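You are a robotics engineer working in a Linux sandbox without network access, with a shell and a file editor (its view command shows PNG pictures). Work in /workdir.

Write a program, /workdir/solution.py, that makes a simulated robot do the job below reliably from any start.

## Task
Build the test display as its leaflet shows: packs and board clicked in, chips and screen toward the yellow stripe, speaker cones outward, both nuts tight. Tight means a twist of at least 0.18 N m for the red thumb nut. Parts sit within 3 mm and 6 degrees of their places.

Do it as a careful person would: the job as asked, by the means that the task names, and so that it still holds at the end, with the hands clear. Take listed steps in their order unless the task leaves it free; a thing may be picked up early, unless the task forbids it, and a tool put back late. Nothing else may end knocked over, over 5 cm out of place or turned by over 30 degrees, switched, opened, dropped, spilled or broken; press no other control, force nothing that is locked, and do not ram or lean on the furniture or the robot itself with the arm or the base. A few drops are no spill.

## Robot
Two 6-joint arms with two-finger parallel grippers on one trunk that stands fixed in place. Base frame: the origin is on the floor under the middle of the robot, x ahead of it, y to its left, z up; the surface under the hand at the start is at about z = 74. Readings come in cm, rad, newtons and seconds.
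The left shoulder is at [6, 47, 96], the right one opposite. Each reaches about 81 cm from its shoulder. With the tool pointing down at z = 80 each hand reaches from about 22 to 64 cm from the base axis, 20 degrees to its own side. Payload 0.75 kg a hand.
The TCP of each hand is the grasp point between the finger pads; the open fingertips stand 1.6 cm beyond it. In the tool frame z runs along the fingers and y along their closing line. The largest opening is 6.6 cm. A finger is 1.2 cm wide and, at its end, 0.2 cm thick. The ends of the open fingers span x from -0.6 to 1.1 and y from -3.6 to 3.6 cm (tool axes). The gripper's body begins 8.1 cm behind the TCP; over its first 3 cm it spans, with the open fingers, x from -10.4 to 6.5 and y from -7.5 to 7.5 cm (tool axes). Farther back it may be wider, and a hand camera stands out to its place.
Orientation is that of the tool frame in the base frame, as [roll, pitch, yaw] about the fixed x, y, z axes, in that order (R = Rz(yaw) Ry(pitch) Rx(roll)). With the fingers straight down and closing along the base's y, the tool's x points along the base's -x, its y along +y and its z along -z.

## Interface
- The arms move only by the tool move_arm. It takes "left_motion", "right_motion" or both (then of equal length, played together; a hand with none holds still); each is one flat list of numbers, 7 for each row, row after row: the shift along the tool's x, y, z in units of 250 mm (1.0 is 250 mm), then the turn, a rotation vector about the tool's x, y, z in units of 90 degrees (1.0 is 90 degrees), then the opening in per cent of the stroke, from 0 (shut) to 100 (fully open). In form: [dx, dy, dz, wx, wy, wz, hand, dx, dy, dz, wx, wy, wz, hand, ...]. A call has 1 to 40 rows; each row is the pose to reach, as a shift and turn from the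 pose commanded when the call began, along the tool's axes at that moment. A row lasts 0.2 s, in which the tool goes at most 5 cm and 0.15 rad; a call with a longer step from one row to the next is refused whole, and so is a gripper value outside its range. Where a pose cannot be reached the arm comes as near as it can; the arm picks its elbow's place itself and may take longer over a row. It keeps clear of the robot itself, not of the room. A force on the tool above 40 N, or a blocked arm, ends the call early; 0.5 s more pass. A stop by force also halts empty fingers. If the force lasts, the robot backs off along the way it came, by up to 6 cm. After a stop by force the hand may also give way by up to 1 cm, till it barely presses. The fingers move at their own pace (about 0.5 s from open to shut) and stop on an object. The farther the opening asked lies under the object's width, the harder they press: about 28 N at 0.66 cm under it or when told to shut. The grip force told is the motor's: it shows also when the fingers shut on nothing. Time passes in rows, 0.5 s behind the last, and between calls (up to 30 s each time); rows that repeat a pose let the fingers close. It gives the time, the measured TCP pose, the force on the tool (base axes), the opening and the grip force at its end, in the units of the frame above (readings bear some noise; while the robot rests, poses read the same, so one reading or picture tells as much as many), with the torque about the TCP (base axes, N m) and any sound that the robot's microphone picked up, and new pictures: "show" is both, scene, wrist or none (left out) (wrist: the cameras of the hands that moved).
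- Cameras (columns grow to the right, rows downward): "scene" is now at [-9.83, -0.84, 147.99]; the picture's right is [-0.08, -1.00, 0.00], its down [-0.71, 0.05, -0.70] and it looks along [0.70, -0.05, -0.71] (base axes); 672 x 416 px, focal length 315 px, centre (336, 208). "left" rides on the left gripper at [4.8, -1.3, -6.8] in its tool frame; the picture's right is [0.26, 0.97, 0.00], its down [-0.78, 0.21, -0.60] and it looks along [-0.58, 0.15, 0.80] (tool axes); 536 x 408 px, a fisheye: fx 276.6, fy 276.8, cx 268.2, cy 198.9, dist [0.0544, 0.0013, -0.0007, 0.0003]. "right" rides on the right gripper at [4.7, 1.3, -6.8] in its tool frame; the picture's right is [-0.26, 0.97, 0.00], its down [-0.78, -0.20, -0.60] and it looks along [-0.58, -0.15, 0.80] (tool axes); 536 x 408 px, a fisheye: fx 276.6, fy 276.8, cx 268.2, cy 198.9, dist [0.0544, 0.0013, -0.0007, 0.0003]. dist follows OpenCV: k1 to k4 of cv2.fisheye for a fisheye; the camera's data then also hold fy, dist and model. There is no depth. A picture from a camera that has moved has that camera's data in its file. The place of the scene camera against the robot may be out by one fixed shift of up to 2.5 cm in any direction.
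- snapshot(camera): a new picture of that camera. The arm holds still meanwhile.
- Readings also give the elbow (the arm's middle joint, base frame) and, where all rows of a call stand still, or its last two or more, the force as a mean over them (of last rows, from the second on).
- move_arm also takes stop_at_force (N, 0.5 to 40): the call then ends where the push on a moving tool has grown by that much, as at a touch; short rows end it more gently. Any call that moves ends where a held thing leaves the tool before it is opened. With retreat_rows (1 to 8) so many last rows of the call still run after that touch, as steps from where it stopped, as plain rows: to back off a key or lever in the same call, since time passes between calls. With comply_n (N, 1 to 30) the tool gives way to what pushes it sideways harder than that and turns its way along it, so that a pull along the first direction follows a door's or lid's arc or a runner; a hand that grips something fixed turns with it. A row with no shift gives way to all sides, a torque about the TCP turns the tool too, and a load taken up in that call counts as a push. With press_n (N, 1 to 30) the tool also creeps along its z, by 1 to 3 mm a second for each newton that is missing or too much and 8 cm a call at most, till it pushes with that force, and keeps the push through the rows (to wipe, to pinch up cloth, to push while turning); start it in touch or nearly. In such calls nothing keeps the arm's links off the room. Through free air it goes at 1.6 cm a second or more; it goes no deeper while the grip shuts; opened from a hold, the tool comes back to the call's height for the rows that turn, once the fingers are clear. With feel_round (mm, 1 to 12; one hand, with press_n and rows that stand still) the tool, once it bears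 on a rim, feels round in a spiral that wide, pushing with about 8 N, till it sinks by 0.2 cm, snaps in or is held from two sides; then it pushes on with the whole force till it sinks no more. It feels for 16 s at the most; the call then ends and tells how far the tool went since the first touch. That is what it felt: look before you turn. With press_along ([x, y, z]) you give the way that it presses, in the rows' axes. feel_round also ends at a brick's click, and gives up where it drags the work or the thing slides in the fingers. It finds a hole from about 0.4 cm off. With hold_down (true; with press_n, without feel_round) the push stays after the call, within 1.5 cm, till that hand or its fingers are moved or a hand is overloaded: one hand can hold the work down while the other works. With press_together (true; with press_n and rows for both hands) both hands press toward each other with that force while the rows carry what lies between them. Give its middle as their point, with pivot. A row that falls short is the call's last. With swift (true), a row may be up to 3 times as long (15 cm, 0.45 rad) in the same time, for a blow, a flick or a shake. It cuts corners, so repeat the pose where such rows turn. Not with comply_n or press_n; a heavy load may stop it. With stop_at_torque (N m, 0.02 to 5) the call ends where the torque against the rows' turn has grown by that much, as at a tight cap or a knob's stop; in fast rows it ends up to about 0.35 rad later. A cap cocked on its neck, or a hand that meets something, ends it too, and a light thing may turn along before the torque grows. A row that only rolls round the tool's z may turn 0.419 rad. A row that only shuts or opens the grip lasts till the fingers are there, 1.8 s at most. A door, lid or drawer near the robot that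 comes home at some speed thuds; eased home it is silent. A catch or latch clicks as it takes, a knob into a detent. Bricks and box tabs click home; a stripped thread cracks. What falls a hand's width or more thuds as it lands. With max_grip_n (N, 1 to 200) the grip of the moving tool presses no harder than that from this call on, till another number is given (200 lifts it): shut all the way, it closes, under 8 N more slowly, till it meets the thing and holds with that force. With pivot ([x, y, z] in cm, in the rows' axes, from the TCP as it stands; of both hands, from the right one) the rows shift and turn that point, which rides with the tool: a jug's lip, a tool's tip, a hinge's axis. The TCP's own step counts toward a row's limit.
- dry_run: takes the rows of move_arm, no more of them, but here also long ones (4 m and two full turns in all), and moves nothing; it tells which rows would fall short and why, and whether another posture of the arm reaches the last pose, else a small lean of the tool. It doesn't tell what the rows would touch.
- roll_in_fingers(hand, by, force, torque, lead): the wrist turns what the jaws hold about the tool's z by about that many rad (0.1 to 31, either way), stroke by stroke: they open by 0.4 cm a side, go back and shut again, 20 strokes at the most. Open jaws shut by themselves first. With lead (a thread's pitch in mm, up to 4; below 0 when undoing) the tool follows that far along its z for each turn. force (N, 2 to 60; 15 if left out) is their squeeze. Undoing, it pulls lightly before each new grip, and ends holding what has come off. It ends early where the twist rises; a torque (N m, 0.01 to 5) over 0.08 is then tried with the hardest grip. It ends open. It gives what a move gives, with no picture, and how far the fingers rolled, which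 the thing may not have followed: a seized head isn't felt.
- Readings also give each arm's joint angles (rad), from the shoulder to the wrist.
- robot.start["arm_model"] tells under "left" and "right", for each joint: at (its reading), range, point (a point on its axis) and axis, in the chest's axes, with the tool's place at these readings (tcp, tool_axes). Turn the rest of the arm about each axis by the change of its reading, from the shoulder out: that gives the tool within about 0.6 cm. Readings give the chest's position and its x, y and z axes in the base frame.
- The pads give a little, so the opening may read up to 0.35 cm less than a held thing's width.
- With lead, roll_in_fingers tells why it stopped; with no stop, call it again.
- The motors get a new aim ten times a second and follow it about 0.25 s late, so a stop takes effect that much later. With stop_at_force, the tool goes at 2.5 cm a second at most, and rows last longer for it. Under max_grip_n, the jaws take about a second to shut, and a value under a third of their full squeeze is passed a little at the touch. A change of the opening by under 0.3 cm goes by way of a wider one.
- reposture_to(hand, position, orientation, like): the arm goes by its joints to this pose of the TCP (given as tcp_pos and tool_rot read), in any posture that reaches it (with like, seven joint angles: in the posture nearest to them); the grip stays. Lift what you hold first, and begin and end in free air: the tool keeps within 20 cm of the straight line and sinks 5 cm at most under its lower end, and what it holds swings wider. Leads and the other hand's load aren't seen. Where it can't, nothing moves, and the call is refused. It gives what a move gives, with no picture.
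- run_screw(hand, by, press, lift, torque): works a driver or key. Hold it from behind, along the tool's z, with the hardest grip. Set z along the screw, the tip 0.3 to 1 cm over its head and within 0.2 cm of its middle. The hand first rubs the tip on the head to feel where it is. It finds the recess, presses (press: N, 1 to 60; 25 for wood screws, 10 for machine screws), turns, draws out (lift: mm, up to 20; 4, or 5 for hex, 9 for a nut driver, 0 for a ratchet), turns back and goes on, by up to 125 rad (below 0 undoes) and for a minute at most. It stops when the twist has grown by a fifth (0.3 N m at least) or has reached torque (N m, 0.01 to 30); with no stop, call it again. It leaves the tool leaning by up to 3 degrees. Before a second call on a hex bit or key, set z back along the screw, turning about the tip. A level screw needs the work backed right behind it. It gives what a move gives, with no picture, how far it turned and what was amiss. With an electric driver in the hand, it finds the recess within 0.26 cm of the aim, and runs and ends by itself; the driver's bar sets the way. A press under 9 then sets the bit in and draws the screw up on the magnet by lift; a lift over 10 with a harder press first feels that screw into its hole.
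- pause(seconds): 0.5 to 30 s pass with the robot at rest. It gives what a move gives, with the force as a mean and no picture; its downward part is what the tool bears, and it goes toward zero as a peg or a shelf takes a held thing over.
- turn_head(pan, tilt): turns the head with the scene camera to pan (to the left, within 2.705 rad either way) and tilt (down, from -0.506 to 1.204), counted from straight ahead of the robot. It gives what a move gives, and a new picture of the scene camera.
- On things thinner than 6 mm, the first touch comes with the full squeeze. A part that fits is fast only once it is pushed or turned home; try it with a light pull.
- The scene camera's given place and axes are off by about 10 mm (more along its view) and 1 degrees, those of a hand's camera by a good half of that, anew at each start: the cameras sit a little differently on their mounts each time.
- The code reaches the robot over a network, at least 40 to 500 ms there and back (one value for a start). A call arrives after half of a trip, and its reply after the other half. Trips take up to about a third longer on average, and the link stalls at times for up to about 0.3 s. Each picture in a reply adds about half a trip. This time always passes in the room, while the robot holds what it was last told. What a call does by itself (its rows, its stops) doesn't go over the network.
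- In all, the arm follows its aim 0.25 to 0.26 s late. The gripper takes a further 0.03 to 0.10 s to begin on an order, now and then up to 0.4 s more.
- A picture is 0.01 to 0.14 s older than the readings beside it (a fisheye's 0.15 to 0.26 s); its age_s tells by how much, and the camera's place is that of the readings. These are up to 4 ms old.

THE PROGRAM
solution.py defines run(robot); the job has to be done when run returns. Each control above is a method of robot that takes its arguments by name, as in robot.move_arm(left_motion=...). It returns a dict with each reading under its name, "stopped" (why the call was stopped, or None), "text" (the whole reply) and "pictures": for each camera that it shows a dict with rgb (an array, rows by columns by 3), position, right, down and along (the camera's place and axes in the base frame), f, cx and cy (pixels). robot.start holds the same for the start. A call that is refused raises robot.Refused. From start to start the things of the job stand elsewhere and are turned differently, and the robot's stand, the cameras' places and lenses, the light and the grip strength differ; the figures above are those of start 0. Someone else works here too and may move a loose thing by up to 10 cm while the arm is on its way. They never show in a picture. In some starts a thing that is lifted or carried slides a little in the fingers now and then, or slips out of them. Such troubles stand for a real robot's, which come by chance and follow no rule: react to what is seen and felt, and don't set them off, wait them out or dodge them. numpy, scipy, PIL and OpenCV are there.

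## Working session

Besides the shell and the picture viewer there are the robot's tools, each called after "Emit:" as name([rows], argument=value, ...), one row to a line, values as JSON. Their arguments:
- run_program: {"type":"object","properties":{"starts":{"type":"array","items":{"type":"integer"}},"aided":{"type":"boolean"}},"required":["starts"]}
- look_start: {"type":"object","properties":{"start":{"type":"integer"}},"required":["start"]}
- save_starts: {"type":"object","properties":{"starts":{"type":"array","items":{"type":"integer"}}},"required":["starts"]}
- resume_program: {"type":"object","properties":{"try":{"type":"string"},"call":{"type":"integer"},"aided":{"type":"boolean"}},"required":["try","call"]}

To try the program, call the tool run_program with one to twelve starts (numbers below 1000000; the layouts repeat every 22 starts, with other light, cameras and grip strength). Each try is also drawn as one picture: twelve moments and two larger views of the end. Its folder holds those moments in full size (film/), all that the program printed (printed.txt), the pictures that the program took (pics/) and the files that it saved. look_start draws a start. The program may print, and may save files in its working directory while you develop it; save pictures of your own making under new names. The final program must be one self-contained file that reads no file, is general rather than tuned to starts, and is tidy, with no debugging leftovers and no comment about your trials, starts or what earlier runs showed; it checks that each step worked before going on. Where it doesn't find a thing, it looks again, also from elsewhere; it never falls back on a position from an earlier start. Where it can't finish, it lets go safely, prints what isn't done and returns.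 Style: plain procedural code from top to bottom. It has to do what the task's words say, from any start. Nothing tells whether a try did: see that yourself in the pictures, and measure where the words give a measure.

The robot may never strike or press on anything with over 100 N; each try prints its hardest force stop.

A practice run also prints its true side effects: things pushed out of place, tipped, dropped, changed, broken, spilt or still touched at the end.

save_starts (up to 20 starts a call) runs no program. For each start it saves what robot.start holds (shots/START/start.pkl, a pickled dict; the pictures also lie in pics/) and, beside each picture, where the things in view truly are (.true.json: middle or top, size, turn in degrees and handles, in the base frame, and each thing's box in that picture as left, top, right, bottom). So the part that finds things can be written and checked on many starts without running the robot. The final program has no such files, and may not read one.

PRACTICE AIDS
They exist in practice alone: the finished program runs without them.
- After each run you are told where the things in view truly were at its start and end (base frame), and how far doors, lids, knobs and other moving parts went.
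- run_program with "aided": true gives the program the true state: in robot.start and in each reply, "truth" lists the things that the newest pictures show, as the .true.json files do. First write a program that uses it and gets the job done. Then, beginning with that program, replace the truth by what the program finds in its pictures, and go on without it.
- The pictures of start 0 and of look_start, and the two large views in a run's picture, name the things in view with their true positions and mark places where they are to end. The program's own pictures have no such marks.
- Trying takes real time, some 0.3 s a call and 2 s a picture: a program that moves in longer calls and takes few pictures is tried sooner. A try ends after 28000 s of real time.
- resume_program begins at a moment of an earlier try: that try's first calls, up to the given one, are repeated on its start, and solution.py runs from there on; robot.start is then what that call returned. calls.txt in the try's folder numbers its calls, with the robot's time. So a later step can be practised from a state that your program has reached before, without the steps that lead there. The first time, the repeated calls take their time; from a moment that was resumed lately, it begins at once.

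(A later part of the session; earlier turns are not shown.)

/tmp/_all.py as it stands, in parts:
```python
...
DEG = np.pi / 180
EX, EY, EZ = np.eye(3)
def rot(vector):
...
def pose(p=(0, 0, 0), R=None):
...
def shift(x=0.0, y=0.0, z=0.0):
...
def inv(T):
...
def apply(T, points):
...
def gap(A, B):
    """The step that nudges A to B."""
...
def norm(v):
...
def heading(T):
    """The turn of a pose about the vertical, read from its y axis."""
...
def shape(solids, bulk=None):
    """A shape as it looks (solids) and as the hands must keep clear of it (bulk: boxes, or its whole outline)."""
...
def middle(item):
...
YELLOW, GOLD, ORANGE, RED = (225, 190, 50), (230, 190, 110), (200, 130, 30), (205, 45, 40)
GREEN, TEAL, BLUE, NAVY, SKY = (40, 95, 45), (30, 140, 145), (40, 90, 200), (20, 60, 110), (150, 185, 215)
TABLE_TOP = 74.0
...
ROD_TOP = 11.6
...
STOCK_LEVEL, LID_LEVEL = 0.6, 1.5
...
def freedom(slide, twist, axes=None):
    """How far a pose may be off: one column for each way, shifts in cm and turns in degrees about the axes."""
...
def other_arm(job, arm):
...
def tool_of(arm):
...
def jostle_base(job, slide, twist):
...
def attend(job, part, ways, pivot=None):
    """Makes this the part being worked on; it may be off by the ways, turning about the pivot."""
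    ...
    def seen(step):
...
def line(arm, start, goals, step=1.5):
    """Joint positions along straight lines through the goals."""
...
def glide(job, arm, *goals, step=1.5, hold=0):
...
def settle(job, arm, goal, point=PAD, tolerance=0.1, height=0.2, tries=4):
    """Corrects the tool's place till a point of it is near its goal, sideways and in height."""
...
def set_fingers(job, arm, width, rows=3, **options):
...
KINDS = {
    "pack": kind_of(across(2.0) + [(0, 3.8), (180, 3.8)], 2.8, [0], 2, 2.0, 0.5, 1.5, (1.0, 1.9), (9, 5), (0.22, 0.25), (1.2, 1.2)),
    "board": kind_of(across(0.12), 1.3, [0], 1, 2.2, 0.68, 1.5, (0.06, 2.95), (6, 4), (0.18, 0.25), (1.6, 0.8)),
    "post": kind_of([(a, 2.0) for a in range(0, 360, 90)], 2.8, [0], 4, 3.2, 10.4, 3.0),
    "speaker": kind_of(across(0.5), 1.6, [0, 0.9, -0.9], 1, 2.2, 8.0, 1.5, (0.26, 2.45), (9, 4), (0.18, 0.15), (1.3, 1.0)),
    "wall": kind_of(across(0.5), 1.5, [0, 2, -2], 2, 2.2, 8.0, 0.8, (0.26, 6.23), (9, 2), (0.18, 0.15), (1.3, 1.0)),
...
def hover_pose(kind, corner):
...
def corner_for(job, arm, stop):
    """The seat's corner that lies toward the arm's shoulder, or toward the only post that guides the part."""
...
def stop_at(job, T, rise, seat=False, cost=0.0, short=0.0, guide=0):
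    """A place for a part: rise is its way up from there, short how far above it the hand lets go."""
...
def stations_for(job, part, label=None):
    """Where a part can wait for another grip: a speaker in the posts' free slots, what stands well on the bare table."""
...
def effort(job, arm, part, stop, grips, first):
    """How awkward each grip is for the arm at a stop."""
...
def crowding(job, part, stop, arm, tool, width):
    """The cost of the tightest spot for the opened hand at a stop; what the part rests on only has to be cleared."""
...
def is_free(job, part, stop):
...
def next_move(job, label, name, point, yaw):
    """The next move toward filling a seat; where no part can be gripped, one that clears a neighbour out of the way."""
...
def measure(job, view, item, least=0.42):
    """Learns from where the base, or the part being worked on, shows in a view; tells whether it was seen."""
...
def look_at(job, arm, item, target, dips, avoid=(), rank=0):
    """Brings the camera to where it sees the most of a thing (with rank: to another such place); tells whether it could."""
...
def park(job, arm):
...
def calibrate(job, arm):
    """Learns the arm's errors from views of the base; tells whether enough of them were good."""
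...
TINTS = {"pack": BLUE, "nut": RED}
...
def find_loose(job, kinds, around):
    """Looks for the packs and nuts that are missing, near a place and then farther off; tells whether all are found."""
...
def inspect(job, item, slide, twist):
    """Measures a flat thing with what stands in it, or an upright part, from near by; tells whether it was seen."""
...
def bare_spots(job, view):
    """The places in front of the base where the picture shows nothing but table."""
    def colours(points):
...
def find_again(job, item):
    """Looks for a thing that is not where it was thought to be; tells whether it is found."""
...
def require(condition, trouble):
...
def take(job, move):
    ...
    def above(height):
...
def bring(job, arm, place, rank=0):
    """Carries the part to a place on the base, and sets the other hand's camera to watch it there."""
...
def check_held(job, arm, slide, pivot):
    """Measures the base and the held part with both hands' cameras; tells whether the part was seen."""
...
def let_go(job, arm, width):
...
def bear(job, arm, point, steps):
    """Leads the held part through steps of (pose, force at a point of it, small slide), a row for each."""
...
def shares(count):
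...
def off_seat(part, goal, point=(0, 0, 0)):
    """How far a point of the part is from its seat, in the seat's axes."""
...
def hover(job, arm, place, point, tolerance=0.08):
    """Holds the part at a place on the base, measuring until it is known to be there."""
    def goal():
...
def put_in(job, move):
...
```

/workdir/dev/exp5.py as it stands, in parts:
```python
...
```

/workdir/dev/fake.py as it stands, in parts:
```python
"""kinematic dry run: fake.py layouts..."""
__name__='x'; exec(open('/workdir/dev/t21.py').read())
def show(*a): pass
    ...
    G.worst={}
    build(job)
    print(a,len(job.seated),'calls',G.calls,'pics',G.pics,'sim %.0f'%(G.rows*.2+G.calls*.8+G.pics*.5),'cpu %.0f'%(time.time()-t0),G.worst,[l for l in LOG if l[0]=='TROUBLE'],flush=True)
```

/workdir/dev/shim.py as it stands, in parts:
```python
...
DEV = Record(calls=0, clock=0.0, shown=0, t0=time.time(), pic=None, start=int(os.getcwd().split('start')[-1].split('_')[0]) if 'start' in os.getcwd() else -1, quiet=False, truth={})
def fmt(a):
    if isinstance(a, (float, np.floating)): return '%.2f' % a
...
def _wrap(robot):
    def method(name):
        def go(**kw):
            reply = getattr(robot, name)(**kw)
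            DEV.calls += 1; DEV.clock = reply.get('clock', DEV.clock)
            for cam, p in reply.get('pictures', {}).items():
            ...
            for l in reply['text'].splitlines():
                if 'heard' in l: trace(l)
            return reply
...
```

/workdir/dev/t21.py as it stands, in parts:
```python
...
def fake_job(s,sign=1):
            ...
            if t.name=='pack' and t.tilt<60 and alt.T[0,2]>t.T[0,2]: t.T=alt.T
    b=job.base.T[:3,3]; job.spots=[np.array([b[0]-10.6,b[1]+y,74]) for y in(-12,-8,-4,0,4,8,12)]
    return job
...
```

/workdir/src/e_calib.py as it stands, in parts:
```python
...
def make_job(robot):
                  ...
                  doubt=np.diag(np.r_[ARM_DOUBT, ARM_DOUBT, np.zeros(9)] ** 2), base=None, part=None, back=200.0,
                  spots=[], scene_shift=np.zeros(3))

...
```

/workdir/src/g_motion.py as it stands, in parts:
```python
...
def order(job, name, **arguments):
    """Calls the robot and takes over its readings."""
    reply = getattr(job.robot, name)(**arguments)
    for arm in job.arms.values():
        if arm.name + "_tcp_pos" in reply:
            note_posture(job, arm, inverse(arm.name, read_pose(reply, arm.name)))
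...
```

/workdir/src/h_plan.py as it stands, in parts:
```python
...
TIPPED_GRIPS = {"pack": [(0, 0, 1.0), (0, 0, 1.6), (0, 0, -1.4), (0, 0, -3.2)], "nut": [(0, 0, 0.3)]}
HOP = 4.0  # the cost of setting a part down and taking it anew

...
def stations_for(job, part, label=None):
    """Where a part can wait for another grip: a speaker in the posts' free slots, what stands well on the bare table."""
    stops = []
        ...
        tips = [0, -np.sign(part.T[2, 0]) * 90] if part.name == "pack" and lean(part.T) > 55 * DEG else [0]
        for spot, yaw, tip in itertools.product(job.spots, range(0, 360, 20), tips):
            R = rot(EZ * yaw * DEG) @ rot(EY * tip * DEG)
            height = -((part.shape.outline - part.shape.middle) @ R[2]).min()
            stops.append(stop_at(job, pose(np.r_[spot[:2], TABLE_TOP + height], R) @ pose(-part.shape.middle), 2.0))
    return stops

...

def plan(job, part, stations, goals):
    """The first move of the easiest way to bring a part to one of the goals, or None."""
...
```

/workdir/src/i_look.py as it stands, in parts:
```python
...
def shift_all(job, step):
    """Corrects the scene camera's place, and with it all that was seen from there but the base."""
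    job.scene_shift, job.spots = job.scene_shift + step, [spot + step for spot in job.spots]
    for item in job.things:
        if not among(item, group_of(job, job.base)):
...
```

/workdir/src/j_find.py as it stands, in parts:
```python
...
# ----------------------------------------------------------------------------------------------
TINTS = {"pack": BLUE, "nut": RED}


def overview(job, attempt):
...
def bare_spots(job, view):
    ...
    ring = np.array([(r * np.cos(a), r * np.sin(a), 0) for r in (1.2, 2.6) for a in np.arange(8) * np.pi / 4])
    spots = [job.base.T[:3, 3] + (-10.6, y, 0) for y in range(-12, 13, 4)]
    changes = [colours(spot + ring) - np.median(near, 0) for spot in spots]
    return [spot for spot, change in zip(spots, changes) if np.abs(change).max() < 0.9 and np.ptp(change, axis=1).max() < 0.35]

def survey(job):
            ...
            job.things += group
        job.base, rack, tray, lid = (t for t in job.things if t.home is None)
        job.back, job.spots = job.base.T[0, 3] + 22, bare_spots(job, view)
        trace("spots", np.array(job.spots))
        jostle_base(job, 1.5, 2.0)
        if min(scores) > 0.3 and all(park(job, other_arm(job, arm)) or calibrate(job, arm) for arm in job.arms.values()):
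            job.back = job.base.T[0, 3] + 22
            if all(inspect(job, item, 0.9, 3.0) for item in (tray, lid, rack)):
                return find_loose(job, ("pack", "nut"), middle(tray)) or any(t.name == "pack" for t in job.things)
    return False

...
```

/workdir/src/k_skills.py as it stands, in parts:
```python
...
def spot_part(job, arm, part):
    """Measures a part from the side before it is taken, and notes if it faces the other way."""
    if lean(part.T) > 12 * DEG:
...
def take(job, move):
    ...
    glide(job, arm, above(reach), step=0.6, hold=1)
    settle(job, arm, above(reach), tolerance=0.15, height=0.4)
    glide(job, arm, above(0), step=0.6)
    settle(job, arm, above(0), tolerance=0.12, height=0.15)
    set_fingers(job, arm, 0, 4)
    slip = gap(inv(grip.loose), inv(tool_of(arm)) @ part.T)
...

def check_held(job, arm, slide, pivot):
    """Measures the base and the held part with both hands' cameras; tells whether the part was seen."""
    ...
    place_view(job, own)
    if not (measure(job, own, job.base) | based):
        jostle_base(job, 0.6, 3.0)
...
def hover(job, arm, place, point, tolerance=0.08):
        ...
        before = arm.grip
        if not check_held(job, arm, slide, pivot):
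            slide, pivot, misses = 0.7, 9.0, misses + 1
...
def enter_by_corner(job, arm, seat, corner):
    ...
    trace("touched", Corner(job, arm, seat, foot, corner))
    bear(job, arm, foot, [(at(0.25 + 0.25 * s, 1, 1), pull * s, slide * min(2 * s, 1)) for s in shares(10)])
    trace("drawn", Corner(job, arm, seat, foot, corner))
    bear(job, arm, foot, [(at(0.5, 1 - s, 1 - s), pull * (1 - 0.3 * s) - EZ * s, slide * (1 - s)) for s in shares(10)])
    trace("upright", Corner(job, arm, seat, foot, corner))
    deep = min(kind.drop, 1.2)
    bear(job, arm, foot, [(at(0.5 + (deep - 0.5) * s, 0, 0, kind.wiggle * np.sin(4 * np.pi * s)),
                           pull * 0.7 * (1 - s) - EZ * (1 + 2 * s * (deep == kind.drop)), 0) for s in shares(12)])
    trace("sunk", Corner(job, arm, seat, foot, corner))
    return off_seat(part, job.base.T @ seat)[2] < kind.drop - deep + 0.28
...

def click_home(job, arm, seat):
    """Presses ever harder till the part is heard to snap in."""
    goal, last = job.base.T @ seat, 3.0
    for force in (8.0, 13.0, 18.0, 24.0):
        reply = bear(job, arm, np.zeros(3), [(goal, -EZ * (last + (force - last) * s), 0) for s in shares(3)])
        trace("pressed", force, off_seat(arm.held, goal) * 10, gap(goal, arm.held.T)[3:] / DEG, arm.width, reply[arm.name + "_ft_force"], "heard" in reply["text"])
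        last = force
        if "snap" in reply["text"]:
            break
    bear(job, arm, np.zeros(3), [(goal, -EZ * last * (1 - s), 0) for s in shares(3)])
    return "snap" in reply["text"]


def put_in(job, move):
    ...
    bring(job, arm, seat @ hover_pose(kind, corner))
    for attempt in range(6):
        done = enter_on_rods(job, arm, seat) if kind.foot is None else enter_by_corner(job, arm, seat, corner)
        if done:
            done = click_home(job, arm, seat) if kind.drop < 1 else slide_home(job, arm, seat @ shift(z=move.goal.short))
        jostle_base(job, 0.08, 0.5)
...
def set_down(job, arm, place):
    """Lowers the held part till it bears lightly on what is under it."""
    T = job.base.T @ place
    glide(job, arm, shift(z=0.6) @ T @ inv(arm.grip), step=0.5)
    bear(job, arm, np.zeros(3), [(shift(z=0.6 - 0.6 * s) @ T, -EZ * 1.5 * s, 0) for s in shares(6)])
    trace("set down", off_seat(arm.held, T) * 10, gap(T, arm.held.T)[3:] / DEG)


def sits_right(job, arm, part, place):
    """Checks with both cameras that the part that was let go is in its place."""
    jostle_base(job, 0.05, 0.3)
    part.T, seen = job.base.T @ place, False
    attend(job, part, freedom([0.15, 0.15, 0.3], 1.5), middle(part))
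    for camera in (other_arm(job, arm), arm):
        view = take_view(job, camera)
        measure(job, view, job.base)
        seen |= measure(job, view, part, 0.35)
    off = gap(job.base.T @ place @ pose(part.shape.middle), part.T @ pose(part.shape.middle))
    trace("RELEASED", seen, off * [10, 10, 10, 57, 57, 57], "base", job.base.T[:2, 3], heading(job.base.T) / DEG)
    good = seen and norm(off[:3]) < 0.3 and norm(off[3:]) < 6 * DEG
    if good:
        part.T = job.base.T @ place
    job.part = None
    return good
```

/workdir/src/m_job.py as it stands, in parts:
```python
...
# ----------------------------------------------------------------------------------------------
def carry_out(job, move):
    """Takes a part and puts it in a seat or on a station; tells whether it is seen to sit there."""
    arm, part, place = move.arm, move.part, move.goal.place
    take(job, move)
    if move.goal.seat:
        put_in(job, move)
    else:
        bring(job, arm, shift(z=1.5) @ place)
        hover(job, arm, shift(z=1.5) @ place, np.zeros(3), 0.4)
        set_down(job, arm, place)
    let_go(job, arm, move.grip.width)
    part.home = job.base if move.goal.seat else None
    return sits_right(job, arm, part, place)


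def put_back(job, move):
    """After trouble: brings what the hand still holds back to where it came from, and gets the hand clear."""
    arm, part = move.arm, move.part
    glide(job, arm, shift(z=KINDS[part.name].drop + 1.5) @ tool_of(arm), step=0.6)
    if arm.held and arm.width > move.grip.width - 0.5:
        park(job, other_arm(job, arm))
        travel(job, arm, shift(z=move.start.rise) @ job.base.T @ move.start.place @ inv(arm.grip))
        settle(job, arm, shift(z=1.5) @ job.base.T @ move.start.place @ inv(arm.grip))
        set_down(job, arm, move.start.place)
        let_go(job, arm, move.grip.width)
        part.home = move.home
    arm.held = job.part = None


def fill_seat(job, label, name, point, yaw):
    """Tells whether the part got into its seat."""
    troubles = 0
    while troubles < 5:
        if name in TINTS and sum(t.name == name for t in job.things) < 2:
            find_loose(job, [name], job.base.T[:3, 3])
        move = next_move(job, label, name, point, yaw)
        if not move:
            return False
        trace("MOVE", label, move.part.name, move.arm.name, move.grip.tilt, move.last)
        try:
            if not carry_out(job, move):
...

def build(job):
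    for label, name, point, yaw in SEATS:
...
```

```bash
cd /workdir; cat > sub.py <<'E'
def sub(f,a,b):
    f=f if '/' in f else [g for g in __import__('glob').glob('/workdir/src/%s_*.py'%f)][0]
    s=open(f).read(); assert s.count(a)==1,(f,s.count(a),a); open(f,'w').write(s.replace(a,b))
E
python3 - <<'E'
from sub import sub
sub('e','''spots=[], scene_shift=np.zeros(3))''','''tray=None, spots=[], scene_shift=np.zeros(3), heard="")''')
sub('g','''    reply = getattr(job.robot, name)(**arguments)
''','''    reply = getattr(job.robot, name)(**arguments)
    job.heard += "".join(line for line in reply["text"].splitlines() if line.startswith("heard"))
''')
sub('h','''        for spot, yaw, tip in itertools.product(job.spots, range(0, 360, 20), tips):
            R = rot(EZ * yaw * DEG) @ rot(EY * tip * DEG)
            height = -((part.shape.outline - part.shape.middle) @ R[2]).min()
            stops.append(stop_at(job, pose(np.r_[spot[:2], TABLE_TOP + height], R) @ pose(-part.shape.middle), 2.0))
''','''        spots = [*job.spots, *apply(job.tray.T, TRAY_SPOTS)]
        for spot, yaw, tip in itertools.product(spots, range(0, 360, 20), tips):
            R = rot(EZ * yaw * DEG) @ rot(EY * tip * DEG)
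            height = -((part.shape.outline - part.shape.middle) @ R[2]).min()
            stops.append(stop_at(job, pose(spot + EZ * height, R) @ pose(-part.shape.middle), 2.0))
''')
sub('h','''HOP = 4.0''','''TRAY_SPOTS = [(x, y, STOCK_LEVEL) for x, y in ((-8.7, -3.5), (-8.7, 0), (-8.7, 3.5), (1.4, -3.5), (1.4, 0), (1.4, 3.5))]
HOP = 4.0''')
sub('h','''what stands well on the bare table."""''','''what stands well on the table or the tray."""''')
sub('h','''def plan(job, part, stations, goals):''','''def refuge(job, move):
    """Where the held part can be left in its present grip: on the easiest station, or else where it came from."""
    stops = [stop for stop in stations_for(job, move.part) if not stop.seat and is_free(job, move.part, stop)]
    costs = np.array([effort(job, move.arm, move.part, stop, [move.grip], False)[0] for stop in stops])
    fitting = (stops[k] for k in np.argsort(costs)
               if costs[k] + crowding(job, move.part, stops[k], move.arm, move.grip.T, move.grip.width) < np.inf)
    return next(fitting, move.start)


def plan(job, part, stations, goals):''')
sub('j','''    spots = [job.base.T[:3, 3] + (-10.6, y, 0) for y in range(-12, 13, 4)]
    changes = [colours(spot + ring) - np.median(near, 0) for spot in spots]
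''','''    spots = [np.r_[job.base.T[:2, 3] + (x, y), TABLE_TOP] for x, ys in ((-10.6, range(-12, 13, 4)), (-8.8, (-4, 0, 4))) for y in ys]
    rings = [spot + ring for spot in spots]
    changes = [colours(points[points[:, 0] > min(DECK_SHADOW, points[:, 0].max() - 0.1)]) - np.median(near, 0) for points in rings]
''')
sub('j','''TINTS = {"pack": BLUE, "nut": RED}
''','''TINTS = {"pack": BLUE, "nut": RED}
DECK_SHADOW = 24.0  # up to here the robot's deck may hide the table from the scene camera
''')
sub('j','''        job.base, rack, tray, lid = (t for t in job.things if t.home is None)
        job.back, job.spots = job.base.T[0, 3] + 22, bare_spots(job, view)
        trace("spots", np.array(job.spots))
        jostle_base(job, 1.5, 2.0)
        if min(scores) > 0.3 and all(park(job, other_arm(job, arm)) or calibrate(job, arm) for arm in job.arms.values()):
            job.back = job.base.T[0, 3] + 22
            if all(inspect(job, item, 0.9, 3.0) for item in (tray, lid, rack)):
                return find_loose(job, ("pack", "nut"), middle(tray)) or any(t.name == "pack" for t in job.things)
''','''        job.base, rack, job.tray, lid = (t for t in job.things if t.home is None)
        job.back, seeming = job.base.T[0, 3] + 22, job.base.T
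        jostle_base(job, 1.5, 2.0)
        if min(scores) > 0.3 and all(park(job, other_arm(job, arm)) or calibrate(job, arm) for arm in job.arms.values()):
            view.T = job.base.T @ inv(seeming) @ view.T
            job.back, job.spots = job.base.T[0, 3] + 22, bare_spots(job, view)
            trace("SPOTS", len(job.spots))
            if all(inspect(job, item, 0.9, 3.0) for item in (job.tray, lid, rack)):
                return find_loose(job, ("pack", "nut"), middle(job.tray)) or any(t.name == "pack" for t in job.things)
''')
sub('i','''    job.scene_shift, job.spots = job.scene_shift + step, [spot + step for spot in job.spots]
''','''    job.scene_shift = job.scene_shift + step
''')
sub('k','''    """Measures a part from the side before it is taken, and notes if it faces the other way."""''','''    """Measures a part from the side before it is taken; tells whether it was seen."""''')
sub('k','''    settle(job, arm, above(reach), tolerance=0.15, height=0.4)
    glide(job, arm, above(0), step=0.6)
    settle(job, arm, above(0), tolerance=0.12, height=0.15)
''','''    require(settle(job, arm, above(reach), tolerance=0.15, height=0.4), f"the hand does not get over the {part.name}")
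    glide(job, arm, above(0), step=0.6)
    require(settle(job, arm, above(0), tolerance=0.12, height=0.15), f"the hand does not get round the {part.name}")
''')
sub('k','''def check_held(job, arm, slide, pivot):''','''def check_held(job, arm, slide, pivot, over_base):''')
sub('k','''    if not (measure(job, own, job.base) | based):''','''    if not (measure(job, own, job.base) | based) and over_base:''')
sub('k','''        if not check_held(job, arm, slide, pivot):''','''        if not check_held(job, arm, slide, pivot, np.all(np.abs(place[:2, 3]) < (5, 9))):''')
sub('k','''    bear(job, arm, foot, [(at(0.25 + 0.25 * s, 1, 1), pull * s, slide * min(2 * s, 1)) for s in shares(10)])
    trace("drawn", Corner(job, arm, seat, foot, corner))
    bear(job, arm, foot, [(at(0.5, 1 - s, 1 - s), pull * (1 - 0.3 * s) - EZ * s, slide * (1 - s)) for s in shares(10)])
''','''    bear(job, arm, foot, [(at(0.25 + 0.25 * s, 1, 1), pull * s, slide * min(2 * s, 1)) for s in shares(10)])
    trace("drawn", Corner(job, arm, seat, foot, corner))
    more = axes @ np.r_[kind.pull * corner * (off_seat(part, job.base.T @ seat, foot)[:2] * corner < -0.13), 0]
    if more.any():
        bear(job, arm, foot, [(at(0.5 - 0.2 * np.sin(np.pi * s), 1, 1), pull + more * np.sin(2.4 * s), slide) for s in shares(10)])
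        trace("redrawn", Corner(job, arm, seat, foot, corner))
    bear(job, arm, foot, [(at(0.5, 1 - s, 1 - s), pull * (1 - 0.3 * s) + more * 0.6 * (1 - s) - EZ * s, slide * (1 - s)) for s in shares(10)])
''')
sub('k','''    goal, last = job.base.T @ seat, 3.0
    for force in (8.0, 13.0, 18.0, 24.0):
        reply = bear(job, arm, np.zeros(3), [(goal, -EZ * (last + (force - last) * s), 0) for s in shares(3)])
        trace("pressed", force, off_seat(arm.held, goal) * 10, gap(goal, arm.held.T)[3:] / DEG, arm.width, reply[arm.name + "_ft_force"], "heard" in reply["text"])
        last = force
        if "snap" in reply["text"]:
            break
    bear(job, arm, np.zeros(3), [(goal, -EZ * last * (1 - s), 0) for s in shares(3)])
    return "snap" in reply["text"]
''','''    goal, last = job.base.T @ seat, 3.0
    for force in (8.0, 13.0, 18.0, 24.0):
        bear(job, arm, np.zeros(3), [(goal, -EZ * (last + (force - last) * s), 0) for s in shares(3)])
        trace("pressed", force, off_seat(arm.held, goal) * 10, gap(goal, arm.held.T)[3:] / DEG, arm.width)
        last = force
        if has_clicked(job):
            break
    bear(job, arm, np.zeros(3), [(goal, -EZ * last * (1 - s), 0) for s in shares(3)])
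    return has_clicked(job)
''')
sub('k','''def click_home(job, arm, seat):''','''def has_clicked(job):
    return job.heard.count("snap") > job.heard.count("pop")


def click_home(job, arm, seat):''')
sub('k','''    for attempt in range(6):
        done = enter_on_rods(job, arm, seat) if kind.foot is None else enter_by_corner(job, arm, seat, corner)
        if done:
''','''    for attempt in range(7):
        job.heard = ""
        done = enter_on_rods(job, arm, seat) if kind.foot is None else enter_by_corner(job, arm, seat, corner)
        if done or has_clicked(job):
''')
sub('k','''    """Lowers the held part till it bears lightly on what is under it."""
    T = job.base.T @ place
''','''    """Lowers the held part till it bears lightly on what is under it; tells whether that is at the place."""
    bring(job, arm, shift(z=1.5) @ place)
    hover(job, arm, shift(z=1.5) @ place, np.zeros(3), 0.4)
    T = job.base.T @ place
''')
sub('k','''    trace("set down", off_seat(arm.held, T) * 10, gap(T, arm.held.T)[3:] / DEG)
''','''    trace("set down", off_seat(arm.held, T) * 10, gap(T, arm.held.T)[3:] / DEG)
    return norm(off_seat(arm.held, T)) < 0.6
''')
s=open('src/m_job.py').read()
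a=s.index('def carry_out'); b=s.index('def build')
s=s[:a]+'''def carry_out(job, move):
    """Takes a part and puts it in a seat or on a station; tells whether it is seen to sit there."""
    arm, part, place = move.arm, move.part, move.goal.place
    take(job, move)
    if move.goal.seat:
        put_in(job, move)
    else:
        require(set_down(job, arm, place), f"the {part.name} does not stand")
    let_go(job, arm, move.grip.width)
    part.home = job.base if move.goal.seat else None
    return sits_right(job, arm, part, place)


def put_away(job, move):
    """After trouble: leaves what the hand still holds in a safe place, and gets the hand clear."""
    arm, part, kind = move.arm, move.part, KINDS[move.part.name]
    holds = arm.held and arm.width > max(move.grip.width - 0.5, 0.02)
    if not holds:
        arm.held = None
        set_fingers(job, arm, move.grip.width + 0.9)
    glide(job, arm, shift(z=max(TABLE_TOP + ROD_TOP + 1 - (part.T[2, 3] if holds else tool_of(arm)[2, 3] - 2), 1.5)) @ tool_of(arm), step=0.6)
    if holds:
        stop = refuge(job, move)
        if stop is move.start and move.home and kind.foot is not None:
            seat, corner = stop.place @ shift(z=(0.8 - kind.drop) * (move.home is not job.base)), corner_for(job, arm, stop)
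            bring(job, arm, seat @ hover_pose(kind, corner))
            enter_by_corner(job, arm, seat, corner)
        else:
            set_down(job, arm, stop.place)
        let_go(job, arm, move.grip.width)
        part.T, part.home = job.base.T @ stop.place, move.home if stop is move.start else None
    job.part = None


def fill_seat(job, label, name, point, yaw):
    """Tells whether the part got into its seat."""
    for attempt in range(9):
        if name in TINTS and sum(t.name == name for t in job.things) < 2:
            find_loose(job, [name], job.base.T[:3, 3])
        move = next_move(job, label, name, point, yaw)
        if not move:
            return False
        trace("MOVE", label, move.part.name, move.arm.name, move.grip.tilt, move.last)
        try:
            if carry_out(job, move) and move.last:
                job.seated[label] = move.part
                return True
        except RuntimeError as trouble:
            print(f"{label}: {trouble}")
            trace("TROUBLE", trouble)
            put_away(job, move)
            find_again(job, move.part)
    return False


'''+s[b:]
open('src/m_job.py','w').write(s)
sub('dev/t21.py','''job.spots=[np.array([b[0]-10.6,b[1]+y,74]) for y in(-12,-8,-4,0,4,8,12)]''','''job.spots=[np.array([b[0]-10.6,b[1]+y,74]) for y in(-12,-8,-4,0,4,8,12)]+[np.array([b[0]-8.8,b[1]+y,74]) for y in(-4,0,4)]; job.tray=get('tray')[0]''')
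E
(python3 dev/t21.py 12 -12 13 -13 0 3 -3 > /tmp/a.txt &  python3 dev/t21.py 15 -15 7 -7 4 18 17 > /tmp/b.txt; wait); cat /tmp/a.txt /tmp/b.txt
```

```text
12 pack R7(0)|pack R-90w+1.0>R-58w>R0(0)|boar L0(0)|post R28(2)|post R0(0)|post R21(1)|post R0(0)|spea L21(5)|spea L0(0)|wall L-14(2)|scre L0(0)|lid L21(1)|nut R0>L0(4)|nut R-42>R0(0) 43s
-12 pack R7(0)|pack R-58w+1.0>R-7(0)|boar L0(0)|post R28(2)|post R0(0)|post R21(1)|post R0(0)|spea L21(5)|spea L0(0)|wall L-14(2)|scre L0(0)|lid L21(1)|nut R0>L0(4)|nut R0(4) 54s
13 pack R0(0)|pack R-58w>R-7(0)|boar L7(1)|post R21(1)|post R0(0)|post R7(0)|post R0(0)|spea L0>R14(1)|spea L0(0)|wall L-21(3)|scre L14(1)|lid R21(1)|nut R0(1)|nut R0(0) 10s
-13 pack R0(0)|pack R90w+1.2>R50w>R0(0)|boar L7(1)|post R21(1)|post R0(0)|post R7(0)|post R0(0)|spea L0>R14(1)|spea L0(0)|wall L-21(3)|scre L14(1)|lid R21(1)|nut R0(1)|nut R0(0) 20s
0 pack L-21(1)|pack R0>L0(0)|boar L0(0)|post R0>L0(0)|post R28(3)|post R7>L0(0)|post R21(2)|spea L7(0)|spea L0(0)|wall L-14(2)|scre L0(0)|lid L-14(1)|nut L0(1)|nut R0>L0(2) 9s
3 pack R0(0)|pack [nut]R-14>R90w+1.0>R50w>R0(0)|boar L-28(6)|post R14(1)|post R0(0)|post R7(0)|post R0(0)|spea L21>R14(1)|spea L21(4)|wall L-42(6)|scre L28(5)|lid R14(1)|nut R0(0)|nut R0(1) 17s
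-3 pack R0(0)|pack [nut]R-14>R-90w+2.4>R-50w>R0(0)|boar L-28(6)|post R14(1)|post R0(0)|post R7(0)|post R0(0)|spea L21>R14(1)|spea L21(4)|wall L-42(6)|scre L28(5)|lid R14(1)|nut R0(0)|nut R0(1) 16s
15 pack R-14(1)|pack [post]R14>R-50w+1.2>R0(1)|boar L7(1)|post L7(0)|post R7(0)|post R28(2)|post R0(0)|spea L35+0.6(8)|spea L0(0)|wall L-21(2)|scre L7(1)|lid L35+1.6(5)|nut R-7>L0(1)|nut R0(1) 16s
-15 pack R-14(1)|pack [post]R0>R90w+1.4>R-50w>L14(1)|boar L7(1)|post L21(2)|post R7(0)|post R28(2)|post R0(0)|spea L35+0.6(8)|spea L0(0)|wall L-21(2)|scre L7(1)|lid L35+1.6(5)|nut R-7>L0(1)|nut R0(1) 37s
7 pack R0w>L0(0)|pack R-90w>R-58w>R0(1)|boar L7(1)|post R0>L7(0)|post R7(0)|post R28(2)|post R0(0)|spea L35+0.6(8)|spea L0(0)|wall L-21(2)|scre L7(1)|lid R-28(3)|nut R-7>L0(1)|nut R0(2) 35s
-7 pack R0w>L0(0)|pack R90w>R-58w>R0(1)|boar L7(1)|post R0>L7(0)|post R7(0)|post R28(2)|post R0(0)|spea L35+0.6(8)|spea L0(0)|wall L-21(2)|scre L7(1)|lid R-28(3)|nut R-7>L0(1)|nut R0(2) 33s
4 pack R7w>L0(0)|pack R14w>L14(1)|boar L0(1)|post R0>L7(0)|post R28(3)|post R14>L0(0)|post R21(1)|spea L28+0.6(5)|spea L0(0)|wall L-21(2)|scre L7(1)|lid L-42+4.2(9)|nut R-7>L0(1)|nut R-14(34) 11s
18 pack R0(0)|pack R58w+1.2>R-7(0)|boar R14(2)|post R0(0)|post R0(0)|post R0(0)|post R0(0)|spea R14(2)|spea R35s0.6(8)|wall L-42(6)|scre R7(1)|lid R0(0)|nut R0(1)|nut R0(1) 14s
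17 pack R21w>R0(0)|pack R58w>R0(0)|boar R-21(5)|post R14(1)|post R0(0)|post R7(0)|post R14(1)|spea R-28+0.6(5)|spea L21(4)|wall L-42(6)|scre R21(2)|lid R14(1)|nut R0(0)|nut R0(0) 9s
```

```bash
cd /workdir; python3 - <<'E'
from sub import sub
s=open('src/k_skills.py').read()
a=s.index('def sits_right')
s=s[:a]+'''def sits_right(job, arm, part, place):
    """Checks that the part that was let go is in its place, from other viewpoints too if it does not seem so."""
    jostle_base(job, 0.08, 0.4)
    for rank in range(3):
        part.T, seen = job.base.T @ place, False
        attend(job, part, freedom([0.15, 0.15, 0.3], 1.5), middle(part))
        for camera in (other_arm(job, arm), arm)[:1 if rank else 2]:
            if rank:
                park(job, arm)
                look_at(job, camera, part, middle(part), (30, 50), rank=rank - 1)
            view = take_view(job, camera)
            measure(job, view, job.base)
            seen |= measure(job, view, part, 0.35)
        off = gap(job.base.T @ place @ pose(part.shape.middle), part.T @ pose(part.shape.middle))
        trace("RELEASED", seen, off * [10, 10, 10, 57, 57, 57], "base", job.base.T[:2, 3], heading(job.base.T) / DEG)
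        job.part = None
        if seen and norm(off[:3]) < 0.27 and norm(off[3:]) < 5 * DEG:
            part.T = job.base.T @ place
            return True
    return False
'''
open('src/k_skills.py','w').write(s)
sub('m','''    let_go(job, arm, move.grip.width)
    part.home = job.base if move.goal.seat else None
    return sits_right(job, arm, part, place)
''','''    let_go(job, arm, move.grip.width)
    part.home = job.base if move.goal.seat else None
    return sits_right(job, arm, part, place) or (move.goal.seat and KINDS[part.name].drop < 1 and has_clicked(job))
''')
E
sed -i 's/^    build(job)$/    del SEATS[12:]; build(job)/' dev/fake.py; (python3 dev/fake.py 11 -3 > /tmp/a.txt 2>&1 & python3 dev/fake.py 14 4 16 > /tmp/b.txt 2>&1; wait); cut -c1-600 /tmp/a.txt /tmp/b.txt; cat build.py
```

```text
11 12 calls 232 pics 78 sim 683 cpu 10 {'hand': (1.21, 'pack', ['travel', 'bring', 'put_in'], ((np.float64(1.21), 'base'), 'right', array([35.96, -7.  , 83.41]), (18, 20))), 'part': (1.83, 'post', ['travel', 'bring', 'put_in'], None)} []
-3 12 calls 276 pics 96 sim 827 cpu 22 {'hand': (0.56, 'nut', ['travel', 'bring', 'set_down'], ((np.float64(0.56), 'post'), 'right', array([ 47.72, -32.78,  81.91]), (26, 29))), 'part': (1.93, 'wall', ['travel', 'bring', 'put_in'], None)} []
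14 12 calls 242 pics 84 sim 708 cpu 12 {'hand': (0.34, 'pack', ['travel', 'bring', 'put_in'], ((np.float64(0.34), 'base'), 'right', array([35.95,  7.82, 83.43]), (18, 20))), 'part': (1.95, 'pack', ['travel', 'bring', 'put_in'], None)} []
4 12 calls 270 pics 96 sim 780 cpu 13 {'hand': (1.18, 'pack', ['travel', 'bring', 'put_in'], ((np.float64(1.18), 'base'), 'left', array([45.95,  3.05, 83.44]), (20, 22))), 'part': (1.96, 'wall', ['travel', 'bring', 'put_in'], None)} []
16 12 calls 251 pics 84 sim 745 cpu 10 {'hand': (0.89, 'pack', ['travel', 'take', 'take'], ((np.float64(0.89), 'post'), 'right', array([ 44.73, -32.57,  85.5 ]), (16, 18))), 'part': (1.82, 'speaker', ['travel', 'bring', 'put_in'], None)} []
#!/usr/bin/env python3
"""build.py final | build.py dev/expN.py"""
import sys,glob,re
src=''.join(open(f).read() for f in sorted(glob.glob('/workdir/src/[a-z]_*.py')))
if sys.argv[1]=='final':
    src=''.join(l for l in src.splitlines(True) if not re.match(r'\s*(trace|show|checkpoint)\(',l))
else:
    src+=open('/workdir/dev/shim.py').read()+'\n'+open(sys.argv[1]).read()
    if len(sys.argv)>2: src+='\n'+'\n'.join(sys.argv[2:])+'\n'
compile(src,'solution.py','exec'); open('/workdir/solution.py','w').write(src); print(len(src.splitlines()),'lines')
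```

```bash
cd /workdir; python3 - <<'E'
from sub import sub
sub('dev/shim.py','''            reply = getattr(robot, name)(**kw)
''','''            if DEV.clock > LIMIT: raise TimeoutError('dev limit')
            reply = getattr(robot, name)(**kw)
''')
sub('dev/shim.py','''def fmt(a):''','''LIMIT = 1400
def fmt(a):''')
sub('dev/shim.py','''                if 'heard' in l: trace(l)''','''                if 'heard' in l or 'out of reach' in l: trace(l[:30], l[-90:] if len(l) > 120 else l[30:])''')
E
rm -rf runs/012_*/fits runs/012_*/pics; df -h . | tail -1; python3 build.py dev/exp5.py
```

```text
/dev/vda        252G  2.7G   79G   4% /
1949 lines
```

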